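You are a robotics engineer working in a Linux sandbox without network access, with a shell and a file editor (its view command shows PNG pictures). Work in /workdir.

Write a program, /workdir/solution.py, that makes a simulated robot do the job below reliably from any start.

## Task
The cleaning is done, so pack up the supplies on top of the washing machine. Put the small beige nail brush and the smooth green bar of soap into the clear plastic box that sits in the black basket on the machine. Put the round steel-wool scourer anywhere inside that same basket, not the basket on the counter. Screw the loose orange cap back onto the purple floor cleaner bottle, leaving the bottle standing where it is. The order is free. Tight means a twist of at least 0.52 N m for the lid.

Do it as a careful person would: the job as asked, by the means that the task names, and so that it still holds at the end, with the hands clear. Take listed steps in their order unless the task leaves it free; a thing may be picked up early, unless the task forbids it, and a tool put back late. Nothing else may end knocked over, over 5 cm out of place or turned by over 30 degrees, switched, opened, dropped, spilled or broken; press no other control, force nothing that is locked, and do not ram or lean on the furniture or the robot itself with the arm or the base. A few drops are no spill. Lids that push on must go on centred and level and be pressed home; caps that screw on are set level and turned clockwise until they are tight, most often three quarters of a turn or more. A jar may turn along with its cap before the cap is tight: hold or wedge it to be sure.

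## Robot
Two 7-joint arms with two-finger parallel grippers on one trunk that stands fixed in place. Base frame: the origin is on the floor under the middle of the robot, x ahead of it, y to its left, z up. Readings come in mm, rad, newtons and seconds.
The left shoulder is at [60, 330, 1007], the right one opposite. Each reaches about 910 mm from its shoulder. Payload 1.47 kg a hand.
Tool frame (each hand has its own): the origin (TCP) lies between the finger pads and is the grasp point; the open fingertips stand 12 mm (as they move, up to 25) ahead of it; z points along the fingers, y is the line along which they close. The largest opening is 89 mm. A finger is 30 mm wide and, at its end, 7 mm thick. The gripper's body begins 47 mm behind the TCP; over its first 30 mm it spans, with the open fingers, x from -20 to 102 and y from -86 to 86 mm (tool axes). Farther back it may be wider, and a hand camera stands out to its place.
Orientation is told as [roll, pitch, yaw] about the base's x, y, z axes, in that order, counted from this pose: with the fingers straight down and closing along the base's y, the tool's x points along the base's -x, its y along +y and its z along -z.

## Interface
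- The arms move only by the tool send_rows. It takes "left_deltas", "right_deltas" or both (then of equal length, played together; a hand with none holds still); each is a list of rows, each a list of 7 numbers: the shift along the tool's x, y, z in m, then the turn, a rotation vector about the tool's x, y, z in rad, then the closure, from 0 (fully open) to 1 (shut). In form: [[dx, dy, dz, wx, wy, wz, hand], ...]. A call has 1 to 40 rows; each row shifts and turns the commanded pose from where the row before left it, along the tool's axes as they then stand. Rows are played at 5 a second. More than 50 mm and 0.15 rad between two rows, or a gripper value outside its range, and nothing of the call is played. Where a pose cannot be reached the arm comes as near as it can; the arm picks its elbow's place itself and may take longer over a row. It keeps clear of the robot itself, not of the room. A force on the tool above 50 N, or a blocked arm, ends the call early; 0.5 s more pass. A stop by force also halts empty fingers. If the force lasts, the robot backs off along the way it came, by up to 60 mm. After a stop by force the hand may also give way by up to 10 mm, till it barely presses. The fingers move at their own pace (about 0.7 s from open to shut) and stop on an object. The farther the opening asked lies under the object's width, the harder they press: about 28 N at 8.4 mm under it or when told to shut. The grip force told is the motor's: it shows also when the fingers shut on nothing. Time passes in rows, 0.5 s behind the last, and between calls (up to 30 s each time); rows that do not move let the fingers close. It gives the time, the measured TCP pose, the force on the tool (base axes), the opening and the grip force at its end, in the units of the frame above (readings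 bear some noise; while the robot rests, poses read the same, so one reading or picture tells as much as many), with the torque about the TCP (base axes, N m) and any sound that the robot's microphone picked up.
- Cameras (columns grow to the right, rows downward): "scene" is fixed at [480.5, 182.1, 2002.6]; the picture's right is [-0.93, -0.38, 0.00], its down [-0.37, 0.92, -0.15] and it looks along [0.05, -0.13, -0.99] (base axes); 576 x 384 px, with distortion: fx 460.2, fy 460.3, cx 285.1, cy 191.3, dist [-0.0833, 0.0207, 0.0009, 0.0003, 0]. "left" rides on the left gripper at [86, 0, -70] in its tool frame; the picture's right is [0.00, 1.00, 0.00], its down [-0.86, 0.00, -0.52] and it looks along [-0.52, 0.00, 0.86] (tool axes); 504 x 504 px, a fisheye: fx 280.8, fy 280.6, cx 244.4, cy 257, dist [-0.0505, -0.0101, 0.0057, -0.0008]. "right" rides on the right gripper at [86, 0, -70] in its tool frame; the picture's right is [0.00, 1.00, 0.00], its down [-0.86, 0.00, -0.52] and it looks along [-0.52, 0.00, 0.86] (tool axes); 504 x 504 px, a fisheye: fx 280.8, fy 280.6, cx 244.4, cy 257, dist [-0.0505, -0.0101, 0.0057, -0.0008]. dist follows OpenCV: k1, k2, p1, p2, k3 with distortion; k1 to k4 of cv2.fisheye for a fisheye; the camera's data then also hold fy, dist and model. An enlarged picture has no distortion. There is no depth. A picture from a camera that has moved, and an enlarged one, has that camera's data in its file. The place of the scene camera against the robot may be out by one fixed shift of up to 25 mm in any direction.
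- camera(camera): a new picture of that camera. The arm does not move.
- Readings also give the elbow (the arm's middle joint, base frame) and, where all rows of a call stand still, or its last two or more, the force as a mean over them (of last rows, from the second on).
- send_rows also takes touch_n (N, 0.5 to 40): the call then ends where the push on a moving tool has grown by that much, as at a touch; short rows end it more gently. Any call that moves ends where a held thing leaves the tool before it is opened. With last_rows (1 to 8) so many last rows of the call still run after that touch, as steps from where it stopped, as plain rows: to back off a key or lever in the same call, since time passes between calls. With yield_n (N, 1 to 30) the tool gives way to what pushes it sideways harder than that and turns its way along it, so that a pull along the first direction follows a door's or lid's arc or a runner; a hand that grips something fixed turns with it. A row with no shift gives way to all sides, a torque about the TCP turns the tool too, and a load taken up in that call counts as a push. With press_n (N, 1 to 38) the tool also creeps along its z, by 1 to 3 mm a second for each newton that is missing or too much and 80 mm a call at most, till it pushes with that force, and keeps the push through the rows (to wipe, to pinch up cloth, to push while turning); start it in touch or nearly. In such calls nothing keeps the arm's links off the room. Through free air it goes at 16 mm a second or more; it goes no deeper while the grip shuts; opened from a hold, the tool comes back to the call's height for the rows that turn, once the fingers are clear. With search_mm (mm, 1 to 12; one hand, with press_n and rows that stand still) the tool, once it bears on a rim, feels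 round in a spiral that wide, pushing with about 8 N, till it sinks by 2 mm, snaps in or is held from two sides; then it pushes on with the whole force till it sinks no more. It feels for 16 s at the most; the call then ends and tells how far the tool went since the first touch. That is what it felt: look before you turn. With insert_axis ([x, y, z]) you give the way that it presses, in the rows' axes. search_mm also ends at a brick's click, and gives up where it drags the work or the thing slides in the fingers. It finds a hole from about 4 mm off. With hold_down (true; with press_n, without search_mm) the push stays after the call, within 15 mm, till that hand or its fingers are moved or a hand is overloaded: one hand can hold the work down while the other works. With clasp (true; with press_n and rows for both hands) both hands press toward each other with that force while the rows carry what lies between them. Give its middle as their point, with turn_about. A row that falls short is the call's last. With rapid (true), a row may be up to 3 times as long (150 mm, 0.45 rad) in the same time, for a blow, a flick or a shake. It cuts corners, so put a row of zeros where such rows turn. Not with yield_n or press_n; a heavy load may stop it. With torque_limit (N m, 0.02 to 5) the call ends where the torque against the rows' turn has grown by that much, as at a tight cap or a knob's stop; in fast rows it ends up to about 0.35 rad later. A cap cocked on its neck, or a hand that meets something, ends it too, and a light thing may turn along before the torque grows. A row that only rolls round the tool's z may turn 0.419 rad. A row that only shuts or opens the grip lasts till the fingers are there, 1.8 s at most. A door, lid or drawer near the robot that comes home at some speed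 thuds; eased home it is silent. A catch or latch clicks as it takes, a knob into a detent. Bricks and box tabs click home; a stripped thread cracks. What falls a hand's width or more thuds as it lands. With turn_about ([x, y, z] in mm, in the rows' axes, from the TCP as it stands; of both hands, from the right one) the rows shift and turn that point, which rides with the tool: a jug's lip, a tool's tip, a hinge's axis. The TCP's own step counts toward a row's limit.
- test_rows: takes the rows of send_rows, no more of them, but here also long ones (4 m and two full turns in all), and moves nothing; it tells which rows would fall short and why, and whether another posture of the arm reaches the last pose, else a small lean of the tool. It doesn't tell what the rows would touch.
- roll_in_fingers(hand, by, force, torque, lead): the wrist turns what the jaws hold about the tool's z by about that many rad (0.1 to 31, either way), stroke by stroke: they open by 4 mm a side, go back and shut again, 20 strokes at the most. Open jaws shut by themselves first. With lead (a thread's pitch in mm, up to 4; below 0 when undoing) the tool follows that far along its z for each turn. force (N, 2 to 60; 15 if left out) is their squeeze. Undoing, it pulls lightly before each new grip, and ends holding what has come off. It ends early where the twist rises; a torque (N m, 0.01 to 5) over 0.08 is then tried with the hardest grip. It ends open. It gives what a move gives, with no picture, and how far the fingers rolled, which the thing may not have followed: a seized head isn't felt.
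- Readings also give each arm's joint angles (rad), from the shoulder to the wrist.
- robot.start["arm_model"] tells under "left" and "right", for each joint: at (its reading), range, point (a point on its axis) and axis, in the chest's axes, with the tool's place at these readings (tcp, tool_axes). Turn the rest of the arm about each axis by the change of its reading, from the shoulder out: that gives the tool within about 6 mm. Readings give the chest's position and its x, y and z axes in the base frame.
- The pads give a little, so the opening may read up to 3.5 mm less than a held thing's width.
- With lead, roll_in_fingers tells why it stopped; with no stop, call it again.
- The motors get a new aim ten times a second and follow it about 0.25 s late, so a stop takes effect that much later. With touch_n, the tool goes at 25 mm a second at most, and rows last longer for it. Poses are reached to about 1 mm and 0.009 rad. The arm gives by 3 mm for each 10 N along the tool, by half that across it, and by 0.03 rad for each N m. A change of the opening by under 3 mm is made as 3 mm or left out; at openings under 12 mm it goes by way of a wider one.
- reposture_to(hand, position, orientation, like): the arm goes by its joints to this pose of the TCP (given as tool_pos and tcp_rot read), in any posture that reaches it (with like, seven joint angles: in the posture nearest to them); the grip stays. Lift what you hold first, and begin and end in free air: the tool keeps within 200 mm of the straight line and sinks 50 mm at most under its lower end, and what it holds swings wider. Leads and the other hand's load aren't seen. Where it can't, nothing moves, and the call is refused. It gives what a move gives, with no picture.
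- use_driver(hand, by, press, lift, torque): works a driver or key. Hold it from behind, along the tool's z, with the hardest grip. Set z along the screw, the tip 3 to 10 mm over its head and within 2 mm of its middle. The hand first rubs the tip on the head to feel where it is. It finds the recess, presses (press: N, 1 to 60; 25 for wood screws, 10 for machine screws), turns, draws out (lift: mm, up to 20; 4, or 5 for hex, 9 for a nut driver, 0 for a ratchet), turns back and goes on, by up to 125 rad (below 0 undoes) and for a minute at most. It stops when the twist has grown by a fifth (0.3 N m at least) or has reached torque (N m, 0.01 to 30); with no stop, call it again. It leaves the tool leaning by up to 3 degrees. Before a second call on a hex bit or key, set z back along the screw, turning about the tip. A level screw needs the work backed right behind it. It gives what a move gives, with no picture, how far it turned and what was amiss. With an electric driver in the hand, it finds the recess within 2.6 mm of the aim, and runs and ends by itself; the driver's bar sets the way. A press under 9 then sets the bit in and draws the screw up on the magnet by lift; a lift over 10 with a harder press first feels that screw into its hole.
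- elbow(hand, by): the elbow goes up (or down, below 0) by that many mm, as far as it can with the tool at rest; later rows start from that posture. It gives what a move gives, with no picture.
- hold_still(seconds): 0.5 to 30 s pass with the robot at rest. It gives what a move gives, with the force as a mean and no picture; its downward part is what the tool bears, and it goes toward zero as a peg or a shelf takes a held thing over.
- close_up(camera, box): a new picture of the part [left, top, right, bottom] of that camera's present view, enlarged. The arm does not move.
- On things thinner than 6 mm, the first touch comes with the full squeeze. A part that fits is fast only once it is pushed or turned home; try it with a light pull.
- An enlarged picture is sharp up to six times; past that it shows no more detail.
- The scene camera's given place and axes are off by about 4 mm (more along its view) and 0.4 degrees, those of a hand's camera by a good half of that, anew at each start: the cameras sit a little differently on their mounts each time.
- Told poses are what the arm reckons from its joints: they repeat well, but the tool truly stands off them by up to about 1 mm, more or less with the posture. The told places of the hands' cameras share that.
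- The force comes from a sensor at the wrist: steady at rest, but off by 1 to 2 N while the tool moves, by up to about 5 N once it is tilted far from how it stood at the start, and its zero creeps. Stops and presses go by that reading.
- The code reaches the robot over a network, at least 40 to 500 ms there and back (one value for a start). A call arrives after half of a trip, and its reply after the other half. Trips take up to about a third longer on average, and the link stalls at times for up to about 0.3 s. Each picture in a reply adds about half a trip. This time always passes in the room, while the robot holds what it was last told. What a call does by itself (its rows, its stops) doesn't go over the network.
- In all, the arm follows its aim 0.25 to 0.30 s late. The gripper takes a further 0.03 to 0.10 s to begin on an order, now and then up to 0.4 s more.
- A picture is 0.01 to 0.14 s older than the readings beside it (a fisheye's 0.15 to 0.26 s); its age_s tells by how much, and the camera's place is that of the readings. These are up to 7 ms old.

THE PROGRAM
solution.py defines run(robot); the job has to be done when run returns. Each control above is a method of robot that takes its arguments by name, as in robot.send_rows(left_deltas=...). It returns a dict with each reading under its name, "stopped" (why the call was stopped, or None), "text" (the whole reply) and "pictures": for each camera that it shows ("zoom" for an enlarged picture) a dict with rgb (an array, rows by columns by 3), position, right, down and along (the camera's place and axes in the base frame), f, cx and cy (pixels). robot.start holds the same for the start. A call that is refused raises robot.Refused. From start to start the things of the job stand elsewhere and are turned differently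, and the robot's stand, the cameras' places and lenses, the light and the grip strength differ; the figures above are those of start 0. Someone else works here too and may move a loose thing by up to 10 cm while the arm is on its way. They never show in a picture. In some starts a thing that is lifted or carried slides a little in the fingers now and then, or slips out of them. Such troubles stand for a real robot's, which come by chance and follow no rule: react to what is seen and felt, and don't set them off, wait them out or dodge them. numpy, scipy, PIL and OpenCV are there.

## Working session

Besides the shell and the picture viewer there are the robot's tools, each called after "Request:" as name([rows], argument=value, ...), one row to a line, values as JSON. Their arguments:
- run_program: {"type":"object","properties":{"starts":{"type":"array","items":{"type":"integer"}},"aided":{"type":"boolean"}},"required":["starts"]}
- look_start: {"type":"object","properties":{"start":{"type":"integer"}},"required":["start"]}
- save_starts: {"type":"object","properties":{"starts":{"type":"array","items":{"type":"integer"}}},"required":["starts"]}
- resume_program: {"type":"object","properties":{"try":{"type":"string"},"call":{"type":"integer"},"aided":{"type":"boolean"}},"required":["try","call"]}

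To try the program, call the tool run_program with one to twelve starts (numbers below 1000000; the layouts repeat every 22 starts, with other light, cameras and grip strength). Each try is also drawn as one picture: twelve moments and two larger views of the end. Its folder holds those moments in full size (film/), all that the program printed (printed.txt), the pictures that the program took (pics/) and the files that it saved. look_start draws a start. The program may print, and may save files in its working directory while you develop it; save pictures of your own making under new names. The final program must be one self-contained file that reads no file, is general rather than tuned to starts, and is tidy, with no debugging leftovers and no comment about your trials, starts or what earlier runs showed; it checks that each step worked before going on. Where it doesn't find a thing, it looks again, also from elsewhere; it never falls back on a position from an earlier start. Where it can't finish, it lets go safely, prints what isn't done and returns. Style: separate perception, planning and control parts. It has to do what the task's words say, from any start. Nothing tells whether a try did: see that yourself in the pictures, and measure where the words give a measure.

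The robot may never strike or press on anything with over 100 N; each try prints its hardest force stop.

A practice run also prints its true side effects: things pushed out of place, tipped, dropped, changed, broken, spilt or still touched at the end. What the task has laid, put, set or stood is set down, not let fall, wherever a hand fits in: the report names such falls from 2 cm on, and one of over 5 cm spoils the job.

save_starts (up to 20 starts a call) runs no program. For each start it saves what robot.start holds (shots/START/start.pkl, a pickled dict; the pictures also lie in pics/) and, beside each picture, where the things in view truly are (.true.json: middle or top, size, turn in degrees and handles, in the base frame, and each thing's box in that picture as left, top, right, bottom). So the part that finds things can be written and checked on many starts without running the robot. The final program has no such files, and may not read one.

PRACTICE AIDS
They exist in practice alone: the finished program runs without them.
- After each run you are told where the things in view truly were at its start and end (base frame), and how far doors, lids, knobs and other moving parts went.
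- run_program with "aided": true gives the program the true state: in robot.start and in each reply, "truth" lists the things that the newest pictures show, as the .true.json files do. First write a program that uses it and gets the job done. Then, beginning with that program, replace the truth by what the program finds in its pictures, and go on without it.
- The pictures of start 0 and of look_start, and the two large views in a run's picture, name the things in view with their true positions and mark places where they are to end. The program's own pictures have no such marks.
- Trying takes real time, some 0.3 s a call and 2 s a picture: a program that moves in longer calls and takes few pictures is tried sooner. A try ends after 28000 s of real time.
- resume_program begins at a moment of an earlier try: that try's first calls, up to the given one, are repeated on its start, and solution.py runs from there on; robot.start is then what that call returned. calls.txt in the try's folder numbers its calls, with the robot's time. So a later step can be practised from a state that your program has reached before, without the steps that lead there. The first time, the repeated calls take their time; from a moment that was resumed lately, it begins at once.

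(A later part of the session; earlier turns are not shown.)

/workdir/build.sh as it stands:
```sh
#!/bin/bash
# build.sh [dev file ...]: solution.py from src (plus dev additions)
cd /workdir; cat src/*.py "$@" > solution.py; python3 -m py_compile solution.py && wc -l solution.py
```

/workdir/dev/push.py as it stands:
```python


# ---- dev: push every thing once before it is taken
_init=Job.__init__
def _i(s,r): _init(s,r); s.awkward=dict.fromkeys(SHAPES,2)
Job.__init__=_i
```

Request:
run_program(starts=[197,198,199,200], aided=true)

```text
start 197: the program ran to its end; ended at 396 s after 223 calls; force stops 0; side effects: none; picture: runs/033_start197/film.png
truly, at the start (base frame, mm): nail brush middle [446.0, -672.0, 867.0], turned 45.0 degrees; clear box top [693.0, -467.0, 858.0], turned 155.0 degrees; bar of soap middle [267.0, -495.0, 867.0], turned 47.0 degrees; steel scourer middle [366.0, -355.0, 867.0], turned 55.0 degrees; spare basket middle [705.0, -446.0, 923.0], turned 155.0 degrees; cleaner bottle middle [520.0, -179.0, 975.0], turned -45.0 degrees; lid middle [431.0, -276.0, 862.0], turned -45.0 degrees
truly, at the end (base frame, mm): nail brush middle [729.0, -487.0, 875.0], turned -159.0 degrees; clear box top [693.0, -467.0, 858.0], turned 155.0 degrees; bar of soap middle [660.0, -452.0, 873.0], turned 65.0 degrees; steel scourer middle [675.0, -458.0, 904.0], turned 51.0 degrees; spare basket middle [705.0, -446.0, 923.0], turned 155.0 degrees; cleaner bottle middle [519.0, -180.0, 974.0], turned -45.0 degrees; old coir scourer middle [537.0, 289.0, 1364.0]; first louvre pane middle [645.0, 257.0, 1424.0], turned to 0.0 degrees (shut 0.0, open 55.0)
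truly, parts that move: first louvre pane turns from 0 (shut) to 55 (open) degrees: 0 at the start, 0 to 0 on the way, 0 at the end; washer power button slides from 0 (shut) to 2 (open) mm: -0 at the start, -0 to -0 on the way, -0 at the end; washer start button slides from 0 (shut) to 2 (open) mm: -0 at the start, -0 to -0 on the way, -0 at the end; washing machine lid turns from 0 (shut) to 98 (open) degrees: -0 at the start, -0 to -0 on the way, -0 at the end; washer water valve turns from 0 (shut) to 90 (open) degrees: -0 at the start, -0 to -0 on the way, -0 at the end
The cap is screwed on with 0.76 N m.
All is packed, and the cap is tight.
calls 223 time 395.8

start 198: the program ran to its end; ended at 446 s after 282 calls; force stops 0; side effects: none; picture: runs/033_start198/film.png
truly, at the start (base frame, mm): nail brush middle [690.0, -160.0, 867.0], turned 90.0 degrees; clear box top [668.0, 173.0, 858.0], turned 167.0 degrees; bar of soap middle [439.0, -161.0, 868.0], turned 92.0 degrees; steel scourer middle [397.0, -1.0, 867.0], turned 67.0 degrees; spare basket middle [676.0, 195.0, 923.0], turned 167.0 degrees; cleaner bottle middle [400.0, 200.0, 974.0], turned -89.0 degrees; washer power button middle [388.0, -52.0, 850.0], slid to -0.0 (shut 0.0, open 2.0); washer start button middle [407.0, -87.0, 850.0], slid to -0.0 (shut 0.0, open 2.0); lid middle [400.0, 110.0, 862.0], turned 0.0 degrees
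truly, at the end (base frame, mm): nail brush middle [706.0, 163.0, 875.0], turned 107.0 degrees; bar of soap middle [633.0, 181.0, 873.0], turned 77.0 degrees; steel scourer middle [653.0, 173.0, 903.0], turned -148.0 degrees; spare basket middle [676.0, 195.0, 923.0], turned 167.0 degrees; cleaner bottle middle [398.0, 200.0, 974.0], turned -89.0 degrees; lid middle [398.0, 200.0, 1090.0], turned 133.0 degrees
truly, parts that move: washer power button slides from 0 (shut) to 2 (open) mm: -0 at the start, -0 to -0 on the way, -0 at the end; washer start button slides from 0 (shut) to 2 (open) mm: -0 at the start, -0 to -0 on the way, -0 at the end; washing machine lid turns from 0 (shut) to 98 (open) degrees: -0 at the start, -0 to -0 on the way, -0 at the end; first louvre pane turns from 0 (shut) to 55 (open) degrees: 0 at the start, 0 to 0 on the way, 0 at the end; second louvre pane turns from 0 (shut) to 55 (open) degrees: 0 at the start, 0 to 0 on the way, 0 at the end; washer water valve turns from 0 (shut) to 90 (open) degrees: -0 at the start, -0 to -0 on the way, -0 at the end
The cap is screwed on with 0.79 N m.
All is packed, and the cap is tight.
calls 282 time 445.5

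start 199: the program ran to its end; ended at 373 s after 228 calls; force stops 0; side effects: none; picture: runs/033_start199/film.png
truly, at the start (base frame, mm): nail brush middle [690.0, -210.0, 867.0], turned 90.0 degrees; clear box top [713.0, 96.0, 858.0], turned -143.0 degrees; bar of soap middle [439.0, -212.0, 867.0], turned 92.0 degrees; steel scourer middle [388.0, -30.0, 867.0], turned 33.0 degrees; spare basket middle [700.0, 116.0, 923.0], turned -143.0 degrees; cleaner bottle middle [394.0, 190.0, 975.0], turned 0.0 degrees; washer power button middle [388.0, -102.0, 850.0], slid to -0.0 (shut 0.0, open 2.0); washer start button middle [407.0, -137.0, 850.0], slid to -0.0 (shut 0.0, open 2.0); lid middle [400.0, 60.0, 862.0], turned 0.0 degrees; spare checked cloth middle [635.0, 220.0, 933.0], its own corners [[716.0, 286.0, 861.0], [556.0, 165.0, 859.0], [568.0, 145.0, 894.0], [734.0, 261.0, 895.0]], 17% lying open
truly, at the end (base frame, mm): nail brush middle [741.0, 118.0, 875.0], turned 166.0 degrees; bar of soap middle [679.0, 70.0, 873.0], turned 128.0 degrees; steel scourer middle [696.0, 81.0, 905.0], turned -38.0 degrees; spare basket middle [700.0, 116.0, 923.0], turned -143.0 degrees; cleaner bottle middle [395.0, 188.0, 974.0], turned 4.0 degrees; lid middle [395.0, 188.0, 1090.0], turned 162.0 degrees
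truly, parts that move: washer power button slides from 0 (shut) to 2 (open) mm: -0 at the start, -0 to -0 on the way, -0 at the end; washer start button slides from 0 (shut) to 2 (open) mm: -0 at the start, -0 to -0 on the way, -0 at the end; washing machine lid turns from 0 (shut) to 98 (open) degrees: -0 at the start, -0 to -0 on the way, -0 at the end; first louvre pane turns from 0 (shut) to 55 (open) degrees: 0 at the start, 0 to 0 on the way, 0 at the end; second louvre pane turns from 0 (shut) to 55 (open) degrees: 0 at the start, 0 to 0 on the way, 0 at the end; washer water valve turns from 0 (shut) to 90 (open) degrees: -0 at the start, -0 to -0 on the way, -0 at the end
The cap is screwed on with 0.80 N m.
All is packed, and the cap is tight.
calls 227 time 372.7

start 200: the program ran to its end; ended at 417 s after 261 calls; force stops 0; side effects: none; picture: runs/033_start200/film.png
truly, at the start (base frame, mm): nail brush middle [740.0, -210.0, 867.0], turned 90.0 degrees; clear box top [756.0, 128.0, 858.0], turned -38.0 degrees; bar of soap middle [489.0, -211.0, 868.0], turned 92.0 degrees; steel scourer middle [460.0, -33.0, 867.0], turned 0.0 degrees; spare basket middle [740.0, 110.0, 923.0], turned -38.0 degrees; cleaner bottle middle [452.0, 157.0, 974.0], turned -95.0 degrees; washer power button middle [438.0, -102.0, 850.0], slid to -0.0 (shut 0.0, open 2.0); washer start button middle [457.0, -137.0, 850.0], slid to -0.0 (shut 0.0, open 2.0); lid middle [450.0, 60.0, 862.0], turned 0.0 degrees; spare checked cloth middle [657.0, 21.0, 933.0], its own corners [[572.0, 82.0, 861.0], [731.0, -41.0, 859.0], [747.0, -24.0, 894.0], [591.0, 106.0, 895.0]], 17% lying open; old coir scourer middle [125.0, 534.0, 1364.0]
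truly, at the end (base frame, mm): nail brush middle [787.0, 108.0, 875.0], turned -172.0 degrees; bar of soap middle [724.0, 151.0, 873.0], turned -128.0 degrees; steel scourer middle [737.0, 146.0, 904.0], turned -135.0 degrees; spare basket middle [740.0, 110.0, 923.0], turned -38.0 degrees; cleaner bottle middle [451.0, 157.0, 974.0], turned -95.0 degrees; lid middle [451.0, 157.0, 1090.0], turned 98.0 degrees; old coir scourer middle [125.0, 534.0, 1364.0]; first louvre pane middle [225.0, 588.0, 1424.0], turned to 0.0 degrees (shut 0.0, open 55.0); second louvre pane middle [225.0, 588.0, 1492.0], turned to 0.0 degrees (shut 0.0, open 55.0)
truly, parts that move: washer power button slides from 0 (shut) to 2 (open) mm: -0 at the start, -0 to -0 on the way, -0 at the end; washer start button slides from 0 (shut) to 2 (open) mm: -0 at the start, -0 to -0 on the way, -0 at the end; washing machine lid turns from 0 (shut) to 98 (open) degrees: -0 at the start, -0 to -0 on the way, -0 at the end; first louvre pane turns from 0 (shut) to 55 (open) degrees: 0 at the start, 0 to 0 on the way, 0 at the end; second louvre pane turns from 0 (shut) to 55 (open) degrees: 0 at the start, 0 to 0 on the way, 0 at the end
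The cap is screwed on with 0.78 N m.
All is packed, and the cap is tight.
calls 260 time 416.6
```

```bash
cd /workdir; for d in runs/033*; do echo == $d; grep -E -A9 "plan_pushes" $d/log.txt | grep -E "plan_pushes|touch_n|MOVED|find " | cut -c1-170; done
```

```text
== runs/033_start197
    plan_pushes cap right 38 (array([ 390.1, -239.8,  885.5]), array([ 446.7, -296.4,  885.5]), [0.0, 0.0, -1.0]) 
  #14 t18 send_r r {'touch_n': 3} [ 390.2 -240.   886. ] w 14.1 0.0 F [0.0, 0.3, 0.6] 0.01 
  #15 t21 send_r r {'touch_n': 6} [ 418.9 -268.9  886. ] w 13.7 0.0 F [-1.6, 1.5, 0.8] 0.02 stopped in row 11 (right hand): TOUCH
    plan_pushes soap right 20 (array([ 209.3, -475.9,  888.2]), array([ 283.6, -505.8,  888.2]), [-0.39, 0.16, -0.91]) 
  #104 t183 send_r r {'touch_n': 3} [ 208.7 -476.3  888.1] w 14.5 0.1 F [-0.6, 0.3, 0.4] 0.02 
  #105 t188 send_r r {'touch_n': 6} [ 282.2 -506.2  887.2] w 14.5 0.0 F [-0.2, 0.6, 0.5] 0.04 
    plan_pushes brush right 42 (array([ 474.7, -719.5,  888.6]), array([ 444. , -645.6,  888.6]), [-0.39, -0.16, -0.91]) 
  #150 t268 send_r r {'touch_n': 3} [ 474.9 -719.2  888.9] w 14.1 0.0 F [-0.1, 0.1, 0.3] 0.02 
  #151 t272 send_r r {'touch_n': 6} [ 443.7 -645.2  889.2] w 14.1 0.0 F [-0.1, 0.3, 0.6] 0.03 
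    plan_pushes scourer right 26 (array([ 323.7, -293.1,  888.6]), array([ 380.3, -349.6,  888.6]), [-0.3, -0.3, -0.91]) 
  #194 t344 send_r r {'touch_n': 3} [ 324.2 -293.6  889.9] w 14.1 0.1 F [0.0, 0.4, 0.7] 0.02 
  #195 t347 send_r r {'touch_n': 6} [ 354.  -323.8  889.2] w 14.7 0.0 F [-0.9, 2.7, 1.6] 0.01 stopped in row 11 (right hand): TOUCH
== runs/033_start198
    plan_pushes cap left 54 (array([343.2, 121.4, 888.6]), array([417.1,  90.8, 888.6]), [0.16, 0.39, -0.91]) 
  #18 t23 send_r l {'touch_n': 3} [343.7 120.4 888.2] w 14.0 0.0 F [-0.9, -0.6, 0.1] -0.03 
  #19 t26 send_r l {'touch_n': 6} [395.   99.3 889.1] w 14.4 0.0 F [-3.6, -0.5, 1.3] -0.01 stopped in row 14 (left hand): TOUCH
    plan_pushes soap right 38 (array([ 368.7, -176.5,  888.6]), array([ 443.6, -148.5,  888.6]), [0.15, -0.4, -0.91]) 
  #148 t208 send_r r {'touch_n': 3} [ 368.5 -176.4  888.5] w 14.4 0.2 F [0.4, 0.2, 0.5] -0.02 
  #149 t212 send_r r {'touch_n': 6} [ 443.7 -148.2  888.8] w 14.4 0.1 F [-0.4, 0.1, 0.5] -0.01 
    plan_pushes brush right 6 (array([ 741.6, -181.2,  888.2]), array([ 667.9, -150.1,  888.2]), [0.39, -0.16, -0.91]) 
  #196 t293 send_r r {'touch_n': 3} [ 741.6 -180.8  887.9] w 14.4 0.2 F [0.0, 0.1, 0.6] 0.0 
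  #197 t297 send_r r {'touch_n': 6} [ 667.8 -150.9  888.7] w 14.4 0.1 F [0.2, 0.1, 0.3] 0.0 
    plan_pushes scourer right 55 (array([321.7,  -5.3, 885.5]), array([401.7,  -5.3, 885.5]), [0.0, 0.0, -1.0]) 
  #243 t383 send_r r {'touch_n': 3} [321.8  -4.8 885. ] w 14.4 0.0 F [0.2, 0.2, 0.6] 0.02 
  #244 t386 send_r r {'touch_n': 6} [361.8  -4.2 885.9] w 14.4 0.1 F [-1.7, 0.1, 1.5] 0.01 stopped in row 10 (right hand): TOUCH
== runs/033_start199
    plan_pushes cap left 36 (array([345.3,  47.1, 888.6]), array([425.3,  47.8, 888.6]), [-0.0, 0.42, -0.91]) 
  #14 t18 send_r l {'touch_n': 3} [345.5  47.5 889.1] w 14.0 0.1 F [0.1, -0.5, 0.2] 0.01 
  #15 t20 send_r l {'touch_n': 6} [373.6  45.7 891.2] w 14.0 0.0 F [0.3, -0.3, 1.5] 0.0 stopped in row 8 (left hand): TOUCH
    plan_pushes soap right 41 (array([ 371.3, -230.1,  888.6]), array([ 444.8, -198.6,  888.6]), [0.17, -0.39, -0.91]) 
  #104 t158 send_r r {'touch_n': 3} [ 371.  -230.   888.6] w 14.0 0.1 F [0.6, 0.0, -0.3] 0.03 
  #105 t163 send_r r {'touch_n': 6} [ 444.9 -199.7  888.7] w 14.0 0.0 F [0.5, 0.0, -0.4] 0.01 
    plan_pushes brush right 15 (array([ 742.7, -227.9,  888.2]), array([ 668.1, -199.1,  888.2]), [0.39, -0.15, -0.91]) 
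  #150 t234 send_r r {'touch_n': 3} [ 742.8 -228.5  886.6] w 14.0 0.0 F [0.2, -0.4, -0.2] 0.05 
  #151 t238 send_r r {'touch_n': 6} [ 667.6 -199.8  888.5] w 14.0 0.0 F [0.7, -0.4, -0.2] 0.04 
    plan_pushes scourer right 56 (array([316.6, -33.4, 885.5]), array([396.6, -32.7, 885.5]), [0.0, 0.0, -1.0]) 
  #195 t315 send_r r {'touch_n': 3} [316.4 -33.2 885.3] w 14.0 0.0 F [0.1, 0.0, 0.3] 0.0 
  #196 t318 send_r r {'touch_n': 6} [366.1 -32.3 885.5] w 14.3 0.2 F [-2.2, -0.4, 1.3] 0.01 stopped in row 13 (right hand): TOUCH
== runs/033_start200
    plan_pushes cap left 52 (array([394.8,  47.8, 888.6]), array([474.8,  47.8, 888.6]), [0.0, 0.42, -0.91]) 
  #14 t20 send_r l {'touch_n': 3} [394.8  48.8 888.5] w 14.0 0.1 F [0.0, 0.0, -0.1] 0.0 
  #15 t23 send_r l {'touch_n': 6} [444.3  46.3 889.9] w 14.0 0.0 F [-1.0, 0.0, 2.0] 0.01 stopped in row 12 (left hand): TOUCH
    plan_pushes soap right 47 (array([ 420.5, -226.9,  888.6]), array([ 494.7, -197. ,  888.6]), [0.16, -0.39, -0.91]) 
  #131 t182 send_r r {'touch_n': 3} [ 420.7 -226.8  888.3] w 13.6 0.0 F [0.0, -0.2, 0.4] 0.01 
  #132 t186 send_r r {'touch_n': 6} [ 495.2 -197.   888.6] w 13.6 0.1 F [-0.5, -0.2, 0.6] 0.0 
    plan_pushes brush right 16 (array([ 789. , -226.2,  888.2]), array([ 713.9, -198.6,  888.2]), [0.4, -0.15, -0.91]) 
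  #181 t273 send_r r {'touch_n': 3} [ 789.1 -226.5  888. ] w 13.6 0.1 F [0.1, -0.2, 0.8] 0.02 
  #182 t277 send_r r {'touch_n': 6} [ 713.3 -198.5  887.5] w 13.6 0.0 F [0.1, -0.2, 0.9] 0.01 
    plan_pushes scourer right 61 (array([385.3, -41.1, 885.5]), array([465.3, -41.1, 885.5]), [0.0, 0.0, -1.0]) 
  #227 t354 send_r r {'touch_n': 3} [385.6 -40.8 885.6] w 13.6 0.2 F [0.3, -0.1, 0.3] 0.01 
  #228 t357 send_r r {'touch_n': 6} [426.3 -39.7 886.6] w 14.0 0.1 F [-2.3, 0.6, 3.2] 0.03 stopped in row 11 (right hand): TOUCH
```

```bash
cd /workdir; ./build.sh dev/log.py dev/drop.py
```

```text
2449 solution.py
```

Request:
run_program(starts=[177,182,183,201,202,203,204,205], aided=true)

```text
start 177: the program ran to its end; ended at 599 s after 690 calls; force stops 0; side effects: nail brush tipped; picture: runs/034_start177/film.png
truly, at the start (base frame, mm): nail brush middle [690.0, -210.0, 867.0], turned 90.0 degrees; clear box top [713.0, 96.0, 858.0], turned -143.0 degrees; bar of soap middle [439.0, -212.0, 867.0], turned 92.0 degrees; steel scourer middle [388.0, -30.0, 867.0], turned 33.0 degrees; spare basket middle [700.0, 116.0, 923.0], turned -143.0 degrees; cleaner bottle middle [394.0, 190.0, 975.0], turned 0.0 degrees; washer power button middle [388.0, -102.0, 850.0], slid to -0.0 (shut 0.0, open 2.0); washer start button middle [407.0, -137.0, 850.0], slid to -0.0 (shut 0.0, open 2.0); lid middle [400.0, 60.0, 862.0], turned 0.0 degrees
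truly, at the end (base frame, mm): nail brush middle [496.0, -15.0, 861.0], turned 90.0 degrees; clear box top [712.0, 97.0, 858.0], turned -143.0 degrees; bar of soap middle [684.0, 76.0, 873.0], turned 128.0 degrees; steel scourer middle [697.0, 86.0, 903.0], turned 132.0 degrees; spare basket middle [700.0, 116.0, 923.0], turned -143.0 degrees; cleaner bottle middle [394.0, 190.0, 975.0], turned 0.0 degrees; first louvre pane middle [175.0, 588.0, 1424.0], turned to 0.0 degrees (shut 0.0, open 55.0)
truly, parts that move: washer power button slides from 0 (shut) to 2 (open) mm: -0 at the start, -0 to -0 on the way, -0 at the end; washer start button slides from 0 (shut) to 2 (open) mm: -0 at the start, -0 to -0 on the way, -0 at the end; washing machine lid turns from 0 (shut) to 98 (open) degrees: -0 at the start, -0 to -0 on the way, -0 at the end; first louvre pane turns from 0 (shut) to 55 (open) degrees: 0 at the start, 0 to 0 on the way, 0 at the end; washer water valve turns from 0 (shut) to 90 (open) degrees: -0 at the start, -0 to -0 on the way, -0 at the end
DROP cap []
Trouble: dropped
Trouble: the cap cannot be set the right way up
DROP soap [([438.0, -71.0, 870.0], 14)]
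Trouble: dropped
DROP brush [([495.0, -14.0, 861.0], 135)]
Trouble: the fingers did not get hold of the brush
Trouble: the brush is no longer there
Trouble: the cap cannot be set the right way up
Not done: the cap is not screwed tight on the bottle; the nail brush is not in the box
calls 690 time 598.5

start 182: the program ran to its end; ended at 1360 s after 951 calls; force stops 0; side effects: none; picture: runs/034_start182/film.png
truly, at the start (base frame, mm): nail brush middle [740.0, -210.0, 867.0], turned 90.0 degrees; clear box top [761.0, 117.0, 858.0], turned 177.0 degrees; bar of soap middle [489.0, -211.0, 868.0], turned 92.0 degrees; steel scourer middle [451.0, -44.0, 867.0], turned -179.0 degrees; spare basket middle [764.0, 141.0, 923.0], turned 177.0 degrees; cleaner bottle middle [448.0, 151.0, 974.0], turned -71.0 degrees; washer power button middle [438.0, -102.0, 850.0], slid to -0.0 (shut 0.0, open 2.0); washer start button middle [457.0, -137.0, 850.0], slid to -0.0 (shut 0.0, open 2.0); lid middle [450.0, 60.0, 862.0], turned 0.0 degrees
truly, at the end (base frame, mm): nail brush middle [591.0, 119.0, 867.0], turned 92.0 degrees; clear box top [749.0, 126.0, 875.0], turned 167.0 degrees; bar of soap middle [797.0, 118.0, 884.0], turned 65.0 degrees; steel scourer middle [782.0, 120.0, 916.0], turned 94.0 degrees; spare basket middle [754.0, 142.0, 940.0], turned 170.0 degrees; cleaner bottle middle [446.0, 150.0, 974.0], turned -71.0 degrees; lid middle [446.0, 150.0, 1090.0], turned 171.0 degrees
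truly, parts that move: washer power button slides from 0 (shut) to 2 (open) mm: -0 at the start, -0 to -0 on the way, -0 at the end; washer start button slides from 0 (shut) to 2 (open) mm: -0 at the start, -0 to -0 on the way, -0 at the end; washing machine lid turns from 0 (shut) to 98 (open) degrees: -0 at the start, -0 to -0 on the way, -0 at the end; first louvre pane turns from 0 (shut) to 55 (open) degrees: 0 at the start, 0 to 0 on the way, 0 at the end; second louvre pane turns from 0 (shut) to 55 (open) degrees: 0 at the start, 0 to 0 on the way, 0 at the end; louvre lever turns from 0 (shut) to 55 (open) degrees: 0 at the start, 0 to 0 on the way, 0 at the end; fourth louvre pane turns from 0 (shut) to 55 (open) degrees: 0 at the start, 0 to 0 on the way, 0 at the end
DROP cap [([548.0, -26.0, 860.0], 129)]
Trouble: dropped
Trouble: the fingers did not get hold of the cap
Trouble: stopped in row 2 (right hand): the held thing left the tool; the commanded pose is now the measured one
Trouble: the fingers did not get hold of the cap
DROP soap [([615.0, -91.0, 865.0], 0)]
Trouble: dropped
DROP brush [([453.0, -142.0, 870.0], 90)]
Trouble: stopped in row 7 (left hand): the held thing left the tool; the commanded pose is now the measured one
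DROP brush [([610.0, 47.0, 867.0], 0)]
Trouble: dropped
Trouble: the fingers did not get hold of the cap
Trouble: what looked like the brush is something else
Trouble: the brush cannot be set the right way up
Trouble: neither hand can take the brush
Trouble: the brush cannot be set the right way up
Trouble: neither hand can take the brush
Trouble: the brush cannot be set the right way up
Trouble: stopped (right hand): the held thing left the tool; the commanded pose is now the measured one
Trouble: the fingers met something on their way down to the cap
The cap is screwed on with 0.79 N m.
Not done: the nail brush is not in the box
calls 950 time 1359.4

start 183: the program ran to its end; ended at 553 s after 457 calls; force stops 0; side effects: none; picture: runs/034_start183/film.png
truly, at the start (base frame, mm): nail brush middle [690.0, -210.0, 867.0], turned 90.0 degrees; clear box top [667.0, 106.0, 858.0], turned 139.0 degrees; bar of soap middle [439.0, -211.0, 868.0], turned 92.0 degrees; steel scourer middle [400.0, -31.0, 867.0], turned -40.0 degrees; spare basket middle [684.0, 122.0, 923.0], turned 138.0 degrees; cleaner bottle middle [406.0, 219.0, 974.0], turned 108.0 degrees; washer start button middle [407.0, -137.0, 850.0], slid to -0.0 (shut 0.0, open 2.0); washer power button middle [388.0, -102.0, 850.0], slid to -0.0 (shut 0.0, open 2.0)
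truly, at the end (base frame, mm): nail brush middle [699.0, 76.0, 875.0], turned -161.0 degrees; bar of soap middle [639.0, 128.0, 873.0], turned -162.0 degrees; steel scourer middle [653.0, 116.0, 903.0], turned -61.0 degrees; spare basket middle [684.0, 122.0, 923.0], turned 138.0 degrees; cleaner bottle middle [407.0, 219.0, 974.0], turned 102.0 degrees; lid middle [407.0, 219.0, 1090.0], turned 54.0 degrees
truly, parts that move: washer start button slides from 0 (shut) to 2 (open) mm: -0 at the start, -0 to -0 on the way, -0 at the end; washer power button slides from 0 (shut) to 2 (open) mm: -0 at the start, -0 to -0 on the way, -0 at the end; washing machine lid turns from 0 (shut) to 98 (open) degrees: -0 at the start, -0 to -0 on the way, -0 at the end; first louvre pane turns from 0 (shut) to 55 (open) degrees: 0 at the start, 0 to 0 on the way, 0 at the end
DROP cap [([610.0, -141.0, 862.0], 0)]
Trouble: dropped
The cap is screwed on with 0.81 N m.
DROP soap [([484.0, 23.0, 869.0], 44)]
Trouble: dropped
Trouble: the soap cannot be set the right way up
DROP brush [([492.0, 34.0, 873.0], 180)]
Trouble: dropped
DROP brush [([428.0, -156.0, 872.0], 175)]
All is packed, and the cap is tight.
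calls 457 time 553.1

start 201: the program ran to its end; ended at 194 s after 217 calls; force stops 0; side effects: none; picture: runs/034_start201/film.png
truly, at the start (base frame, mm): nail brush middle [690.0, -210.0, 867.0], turned 90.0 degrees; clear box top [716.0, 118.0, 858.0], turned -66.0 degrees; bar of soap middle [439.0, -211.0, 868.0], turned 92.0 degrees; steel scourer middle [392.0, -47.0, 867.0], turned -151.0 degrees; spare basket middle [693.0, 110.0, 923.0], turned -66.0 degrees; cleaner bottle middle [409.0, 175.0, 974.0], turned -112.0 degrees; lid middle [400.0, 60.0, 862.0], turned 0.0 degrees; spare checked cloth middle [577.0, 71.0, 933.0], its own corners [[532.0, 165.0, 861.0], [613.0, -18.0, 859.0], [635.0, -12.0, 893.0], [560.0, 177.0, 895.0]], 16% lying open; washer power button middle [388.0, -102.0, 850.0], slid to -0.0 (shut 0.0, open 2.0)
truly, at the end (base frame, mm): nail brush middle [690.0, -210.0, 867.0], turned 90.0 degrees; clear box top [716.0, 118.0, 858.0], turned -66.0 degrees; bar of soap middle [439.0, -211.0, 868.0], turned 92.0 degrees; steel scourer middle [392.0, -47.0, 867.0], turned -151.0 degrees; spare basket middle [693.0, 110.0, 923.0], turned -66.0 degrees; cleaner bottle middle [409.0, 175.0, 974.0], turned -112.0 degrees
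truly, parts that move: washer power button slides from 0 (shut) to 2 (open) mm: -0 at the start, -0 to -0 on the way, -0 at the end; washer start button slides from 0 (shut) to 2 (open) mm: -0 at the start, -0 to -0 on the way, -0 at the end; washing machine lid turns from 0 (shut) to 98 (open) degrees: -0 at the start, -0 to -0 on the way, -0 at the end
DROP cap [([488.0, -29.0, 860.0], 124)]
Trouble: dropped
Trouble: the cap met something on its way down
Trouble: the right arm finds no way
Not done: the cap is not screwed tight on the bottle; the soap is not in the box; the nail brush is not in the box; the scourer is not in the basket
calls 217 time 194.2

start 202: the program ran to its end; ended at 715 s after 542 calls; force stops 0; side effects: nail brush tipped; nail brush was dropped, not set down; nail brush was let fall 9 cm into its place; picture: runs/034_start202/film.png
truly, at the start (base frame, mm): nail brush middle [690.0, -210.0, 867.0], turned 90.0 degrees; clear box top [723.0, 179.0, 858.0], turned -153.0 degrees; bar of soap middle [439.0, -211.0, 868.0], turned 92.0 degrees; steel scourer middle [395.0, -39.0, 867.0], turned 177.0 degrees; spare basket middle [714.0, 201.0, 923.0], turned -153.0 degrees; cleaner bottle middle [396.0, 153.0, 974.0], turned 106.0 degrees; checked cloth middle [493.0, -659.0, 933.0], its own corners [[498.0, -564.0, 861.0], [485.0, -758.0, 858.0], [511.0, -757.0, 894.0], [518.0, -554.0, 896.0]], 15% lying open; old coir scourer middle [75.0, 534.0, 1364.0]; first louvre pane middle [175.0, 588.0, 1424.0], turned to 0.0 degrees (shut 0.0, open 55.0)
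truly, at the end (base frame, mm): nail brush middle [495.0, 41.0, 861.0], turned 90.0 degrees; bar of soap middle [691.0, 163.0, 873.0], turned -62.0 degrees; steel scourer middle [723.0, 188.0, 890.0], turned -174.0 degrees; spare basket middle [714.0, 201.0, 923.0], turned -153.0 degrees; cleaner bottle middle [398.0, 153.0, 974.0], turned 106.0 degrees; lid middle [398.0, 153.0, 1090.0], turned 96.0 degrees; first louvre pane middle [175.0, 588.0, 1424.0], turned to 0.0 degrees (shut 0.0, open 55.0); second louvre pane middle [175.0, 588.0, 1492.0], turned to 0.0 degrees (shut 0.0, open 55.0); louvre lever middle [166.0, 587.0, 1559.0], turned to 0.0 degrees (shut 0.0, open 55.0)
truly, parts that move: first louvre pane turns from 0 (shut) to 55 (open) degrees: 0 at the start, 0 to 0 on the way, 0 at the end; washer power button slides from 0 (shut) to 2 (open) mm: -0 at the start, -0 to -0 on the way, -0 at the end; washer start button slides from 0 (shut) to 2 (open) mm: -0 at the start, -0 to -0 on the way, -0 at the end; washing machine lid turns from 0 (shut) to 98 (open) degrees: -0 at the start, -0 to -0 on the way, -0 at the end; second louvre pane turns from 0 (shut) to 55 (open) degrees: 0 at the start, 0 to 0 on the way, 0 at the end; louvre lever turns from 0 (shut) to 55 (open) degrees: 0 at the start, 0 to 0 on the way, 0 at the end
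DROP cap [([490.0, -94.0, 868.0], 0)]
Trouble: dropped
The cap is screwed on with 0.80 N m.
DROP soap [([688.0, -69.0, 865.0], 0)]
Trouble: dropped
DROP brush [([495.0, 41.0, 861.0], 136)]
Trouble: the brush is no longer there
Trouble: what looked like the brush is something else
Trouble: the brush is no longer there
Trouble: what looked like the brush is something else
Trouble: the brush is no longer there
Trouble: what looked like the brush is something else
Trouble: the brush is no longer there
Trouble: what looked like the brush is something else
Trouble: the brush is no longer there
Trouble: what looked like the brush is something else
Not done: the nail brush is not in the box
calls 541 time 714.6

start 203: the program ran to its end; ended at 458 s after 343 calls; force stops 0; side effects: none; picture: runs/034_start203/film.png
truly, at the start (base frame, mm): nail brush middle [790.0, -210.0, 867.0], turned 90.0 degrees; clear box top [764.0, 133.0, 858.0], turned 97.0 degrees; bar of soap middle [539.0, -211.0, 868.0], turned 92.0 degrees; steel scourer middle [496.0, -23.0, 867.0], turned 70.0 degrees; spare basket middle [788.0, 134.0, 923.0], turned 96.0 degrees; cleaner bottle middle [505.0, 158.0, 974.0], turned 82.0 degrees; lid middle [500.0, 60.0, 862.0], turned 0.0 degrees
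truly, at the end (base frame, mm): nail brush middle [766.0, 94.0, 875.0], turned -143.0 degrees; bar of soap middle [760.0, 171.0, 873.0], turned 6.0 degrees; steel scourer middle [762.0, 153.0, 903.0], turned -50.0 degrees; spare basket middle [788.0, 134.0, 923.0], turned 96.0 degrees; cleaner bottle middle [505.0, 158.0, 974.0], turned 82.0 degrees; old coir scourer middle [175.0, 534.0, 1364.0]; first louvre pane middle [275.0, 588.0, 1424.0], turned to 0.0 degrees (shut 0.0, open 55.0); laundry soap block middle [422.0, 631.0, 1382.0], turned 3.0 degrees; second louvre pane middle [275.0, 588.0, 1492.0], turned to 0.0 degrees (shut 0.0, open 55.0)
truly, parts that move: washer power button slides from 0 (shut) to 2 (open) mm: -0 at the start, -0 to -0 on the way, -0 at the end; washer start button slides from 0 (shut) to 2 (open) mm: -0 at the start, -0 to -0 on the way, -0 at the end; washing machine lid turns from 0 (shut) to 98 (open) degrees: -0 at the start, -0 to -0 on the way, -0 at the end; first louvre pane turns from 0 (shut) to 55 (open) degrees: 0 at the start, 0 to 0 on the way, 0 at the end; second louvre pane turns from 0 (shut) to 55 (open) degrees: 0 at the start, 0 to 0 on the way, 0 at the end
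DROP cap []
Trouble: dropped
Trouble: the cap cannot be set the right way up
DROP soap [([497.0, -21.0, 900.0], 0)]
Trouble: dropped
DROP brush [([775.0, -80.0, 867.0], 0)]
DROP brush [([628.0, 39.0, 873.0], 8)]
Trouble: the cap cannot be set the right way up
Not done: the cap is not screwed tight on the bottle
calls 343 time 457.9

start 204: the program ran to its end; ended at 1569 s after 1555 calls; force stops 0; side effects: nail brush tipped; steel scourer on the floor; nail brush was dropped, not set down; nail brush was let fall 13 cm into its place; picture: runs/034_start204/film.png
truly, at the start (base frame, mm): nail brush middle [740.0, -210.0, 867.0], turned 90.0 degrees; clear box top [761.0, 117.0, 858.0], turned 177.0 degrees; bar of soap middle [489.0, -211.0, 868.0], turned 92.0 degrees; steel scourer middle [451.0, -44.0, 867.0], turned -179.0 degrees; spare basket middle [764.0, 141.0, 923.0], turned 177.0 degrees; cleaner bottle middle [448.0, 151.0, 974.0], turned -71.0 degrees; washer power button middle [438.0, -102.0, 850.0], slid to -0.0 (shut 0.0, open 2.0); washer start button middle [457.0, -137.0, 850.0], slid to -0.0 (shut 0.0, open 2.0); lid middle [450.0, 60.0, 862.0], turned 0.0 degrees
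truly, at the end (base frame, mm): nail brush middle [541.0, 36.0, 861.0], turned 90.0 degrees; clear box top [761.0, 117.0, 858.0], turned 177.0 degrees; bar of soap middle [798.0, 114.0, 873.0], turned -64.0 degrees; steel scourer middle [310.0, -55.0, 17.0], turned -151.0 degrees; spare basket middle [764.0, 141.0, 923.0], turned 177.0 degrees; cleaner bottle middle [446.0, 151.0, 974.0], turned -75.0 degrees; lid middle [446.0, 151.0, 1090.0], turned 66.0 degrees
truly, parts that move: washer power button slides from 0 (shut) to 2 (open) mm: -0 at the start, -0 to 0.1 on the way, -0 at the end; washer start button slides from 0 (shut) to 2 (open) mm: -0 at the start, -0 to -0 on the way, -0 at the end; washing machine lid turns from 0 (shut) to 98 (open) degrees: -0 at the start, -0 to -0 on the way, -0 at the end; first louvre pane turns from 0 (shut) to 55 (open) degrees: 0 at the start, 0 to 0 on the way, 0 at the end; second louvre pane turns from 0 (shut) to 55 (open) degrees: 0 at the start, 0 to 0 on the way, 0 at the end
DROP cap [([531.0, -89.0, 868.0], 0)]
Trouble: dropped
The cap is screwed on with 0.78 N m.
DROP soap [([477.0, -82.0, 867.0], 4)]
Trouble: dropped
Trouble: the fingers did not get hold of the soap
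Trouble: stopped in row 10 (left hand): the held thing left the tool; the commanded pose is now the measured one
Trouble: the fingers did not get hold of the soap
DROP brush [([652.0, -136.0, 867.0], 180)]
Trouble: dropped
Trouble: the brush is no longer there
Trouble: stopped in row 7 (left hand): the held thing left the tool; the commanded pose is now the measured one
DROP brush [([541.0, 36.0, 861.0], 135)]
Trouble: dropped
Trouble: what looked like the brush is something else
Trouble: the brush is no longer there
Trouble: stopped in row 7 (left hand): the held thing left the tool; the commanded pose is now the measured one
Trouble: the brush is no longer there
Trouble: what looked like the brush is something else
Trouble: the brush is no longer there
Trouble: what looked like the brush is something else
Trouble: the brush is no longer there
Trouble: the scourer cannot be found
Not done: the nail brush is not in the box; the scourer is not in the basket
calls 1554 time 1568.5

start 205: the program ran to its end; ended at 715 s after 648 calls; force stops 0; side effects: nail brush tipped; nail brush was dropped, not set down; nail brush was let fall 8 cm into its place; picture: runs/034_start205/film.png
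truly, at the start (base frame, mm): nail brush middle [690.0, -210.0, 867.0], turned 90.0 degrees; clear box top [667.0, 106.0, 858.0], turned 139.0 degrees; bar of soap middle [439.0, -211.0, 868.0], turned 92.0 degrees; steel scourer middle [400.0, -31.0, 867.0], turned -40.0 degrees; spare basket middle [684.0, 122.0, 923.0], turned 138.0 degrees; cleaner bottle middle [406.0, 219.0, 974.0], turned 108.0 degrees; lid middle [400.0, 60.0, 862.0], turned 0.0 degrees; first louvre pane middle [175.0, 588.0, 1424.0], turned to 0.0 degrees (shut 0.0, open 55.0); washer start button middle [407.0, -137.0, 850.0], slid to -0.0 (shut 0.0, open 2.0)
truly, at the end (base frame, mm): nail brush middle [495.0, 31.0, 861.0], turned 90.0 degrees; bar of soap middle [692.0, 84.0, 873.0], turned 49.0 degrees; steel scourer middle [655.0, 110.0, 891.0], turned 58.0 degrees; spare basket middle [684.0, 122.0, 923.0], turned 139.0 degrees; cleaner bottle middle [406.0, 219.0, 974.0], turned 109.0 degrees; lid middle [406.0, 219.0, 1090.0], turned -149.0 degrees; first louvre pane middle [175.0, 588.0, 1424.0], turned to 0.0 degrees (shut 0.0, open 55.0); second louvre pane middle [175.0, 588.0, 1492.0], turned to 0.0 degrees (shut 0.0, open 55.0); louvre lever middle [166.0, 587.0, 1559.0], turned to 0.0 degrees (shut 0.0, open 55.0)
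truly, parts that move: first louvre pane turns from 0 (shut) to 55 (open) degrees: 0 at the start, 0 to 0 on the way, 0 at the end; washer start button slides from 0 (shut) to 2 (open) mm: -0 at the start, -0 to -0 on the way, -0 at the end; washer power button slides from 0 (shut) to 2 (open) mm: -0 at the start, -0 to -0 on the way, -0 at the end; washing machine lid turns from 0 (shut) to 98 (open) degrees: -0 at the start, -0 to -0 on the way, -0 at the end; second louvre pane turns from 0 (shut) to 55 (open) degrees: 0 at the start, 0 to 0 on the way, 0 at the end; louvre lever turns from 0 (shut) to 55 (open) degrees: 0 at the start, 0 to 0 on the way, 0 at the end
DROP cap [([466.0, -4.0, 868.0], 0)]
Trouble: dropped
The cap is screwed on with 0.80 N m.
Trouble: stopped in row 9 (left hand): the held thing left the tool; the commanded pose is now the measured one
DROP soap [([434.0, 17.0, 869.0], 7)]
Trouble: dropped
Trouble: the fingers did not get hold of the soap
DROP brush [([495.0, 31.0, 861.0], 135)]
Trouble: dropped
Trouble: the brush is no longer there
Trouble: what looked like the brush is something else
Trouble: the brush is no longer there
Trouble: what looked like the brush is something else
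Trouble: the brush is no longer there
Trouble: what looked like the brush is something else
Trouble: the brush is no longer there
Trouble: what looked like the brush is something else
Trouble: the brush is no longer there
Trouble: what looked like the brush is something else
Trouble: the brush is no longer there
Not done: the nail brush is not in the box
calls 647 time 715.1
```

```bash
cd /workdir; grep -n -B45 -A14 "cap met something" runs/034_start201/log.txt | cut -c1-200
```

```text
35-DROP cap [([488.0, -29.0, 860.0], 124)]
36-!! Trouble: dropped
37-RECOVER
38-  #30 t36 hold_s r  [ 194.8 -563.6 1290.2] w 88.8 0.1 F [0.2, -0.2, 0.0] 0.0 
39-    find box by scene #31 (713 117 114) err (-3 -1 -0) tilt None z 858 
40-    find bottle by scene #32 (408 174 65) err (-1 -1 -3) tilt 0 z 974 
41-SEEK ['cap']
42-    fit_tumbled cap 1 views #34 share 0.90 pitch 59 roll 0 yaw 0 z 867 err [-5. -0. 19.] tilt 59 true 124 
43-    find cap by left #34 (483 -29 0) err (-5 -0 0) tilt 124 z 860 
44-REST left
45-  #35 t38 repost l  [ 485.3  117.  1211.3] w 64.3 0.0 F [0.8, -0.5, -0.1] -0.01 
46-  #36 t40 repost l  [ 329.9  330.3 1290.2] w 64.3 0.2 F [0.2, -0.5, -0.4] 0.01 
47-  #37 t43 repost r  [ 444.6 -242.2 1159.9] w 88.8 0.1 F [0.2, 0.2, 0.0] 0.0 
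48-  #38 t44 repost r  [ 398.   -85.8 1046.3] w 88.8 0.1 F [0.2, 0.1, -0.3] 0.01 
49-  #39 t45 send_r r  [ 398.2  -85.8 1046.2] w 88.8 0.0 F [0.2, -0.2, -0.3] 0.0 
50-  #42 t47 send_r r  [ 483.9 -195.9 1046.8] w 88.8 0.1 F [0.2, -0.5, -0.2] 0.01 
51-  #45 t50 send_r r  [ 567.9  -84.7 1046.4] w 88.8 0.0 F [0.3, -0.4, 0.2] 0.02 
52-    fit_tumbled cap 3 views #47 share 0.83 pitch 55 roll 180 yaw -0 z 867 err [ 4.  2. 19.] tilt 125 true 124 
53-    fit_scourer 0.27 (398 -46) 
54-    find scourer by right #49 (398 -46 0) err (6 1 0) tilt 0 z 867 
55-    inspect done 1.0s
56-SET_ASIDE cap 1.5707963267948966
57-    plan_grip cap right -90 1.7s
58-REST left
59-PICK right cap -90
60-  #50 t53 send_r r  [ 567.9  -84.6 1046.1] w 66.9 0.0 F [0.2, -0.3, -0.2] 0.02 
61-  #51 t57 repost r  [ 488.   -26.8 1000.6] w 66.9 0.0 F [0.3, -0.2, 0.1] 0.02 
62-    fit_thing 0.56 (489 -31) 
63-    find cap by right #53 (489 -31 -0) err (1 -2 0) tilt 124 z 860 
64-    find bottle by right #53 NOT FOUND 
65-  #54 t59 send_r r  [484.7 -30.8 945.8] w 66.9 0.0 F [0.2, -0.3, -0.1] 0.04 
66-    fit_thing 0.55 (489 -31) 
67-    find cap by right #56 (489 -31 -0) err (1 -2 0) tilt 124 z 860 
68-    find bottle by right #56 NOT FOUND 
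69-  #57 t60 send_r r  [485.7 -30.8 945.3] w 66.9 0.0 F [0.3, -0.4, 0.1] 0.04 
70-  #58 t63 send_r r {'touch_n': 3} [484.4 -31.2 895.7] w 66.9 0.0 F [0.1, -0.4, 0.1] 0.04 
71-  #59 t64 send_r r  [485.  -31.4 896.8] w 33.3 16.8 F [-0.1, -1.3, 2.8] 0.02 
72-  #60 t67 send_r r  [ 486.7  -25.8 1000.3] w 33.3 16.8 F [0.1, -0.3, -0.2] 0.03 
73-PLACE right 
74-  #61 t69 repost r  [ 558.9 -116.7  991.1] w 33.3 16.6 F [0.3, 0.0, -0.1] 0.0 
75-    check_grip cap change [0. 0. 0.] 0.0 shift 0.0 err [ 11.8  -0.2 -15.8] tilt 87 
76-  #63 t71 send_r r  [ 558.6 -116.1  935.6] w 33.3 16.5 F [0.1, -0.1, 0.2] 0.01 
77-    check_grip cap change [0. 0. 0.] 0.0 shift 0.0 err [ 11.6   0.1 -16.2] tilt 87 
78-  #65 t72 send_r r  [ 558.7 -116.   935.1] w 33.3 16.9 F [0.1, -0.4, -0.2] 0.01 
79-  #66 t75 send_r r {'touch_n': 3} [ 558.9 -116.5  902.9] w 33.3 16.7 F [0.1, 0.0, 0.0] 0.01 stopped in row 14 (right hand): TOUCH
80:!! Trouble: the cap met something on its way down
81-RECOVER
82-  #67 t76 hold_s r  [ 559.  -116.4  902.9] w 33.3 16.7 F [0.2, -0.1, -0.1] 0.01 
83-  #68 t79 send_r r  [ 558.5 -116.6  991.4] w 33.3 16.1 F [0.0, -0.3, -0.6] 0.0 
84-    find box by scene #69 (713 117 114) err (-3 -1 -0) tilt None z 858 
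85-    find bottle by scene #70 (408 174 65) err (-1 -1 -3) tilt 0 z 974 
86-REST left
87-PLACE right 
88-  NOWAY right 0
89-!! Trouble: the right arm finds no way
90-RECOVER
91-  #71 t81 hold_s r  [ 558.5 -116.6  991.5] w 33.3 16.6 F [0.0, -0.1, -0.2] 0.0 
92-    find box by scene #72 (713 117 114) err (-3 -1 -0) tilt None z 858 
93-    find bottle by scene #73 (408 174 65) err (-1 -1 -3) tilt 0 z 974 
94-REST left
```

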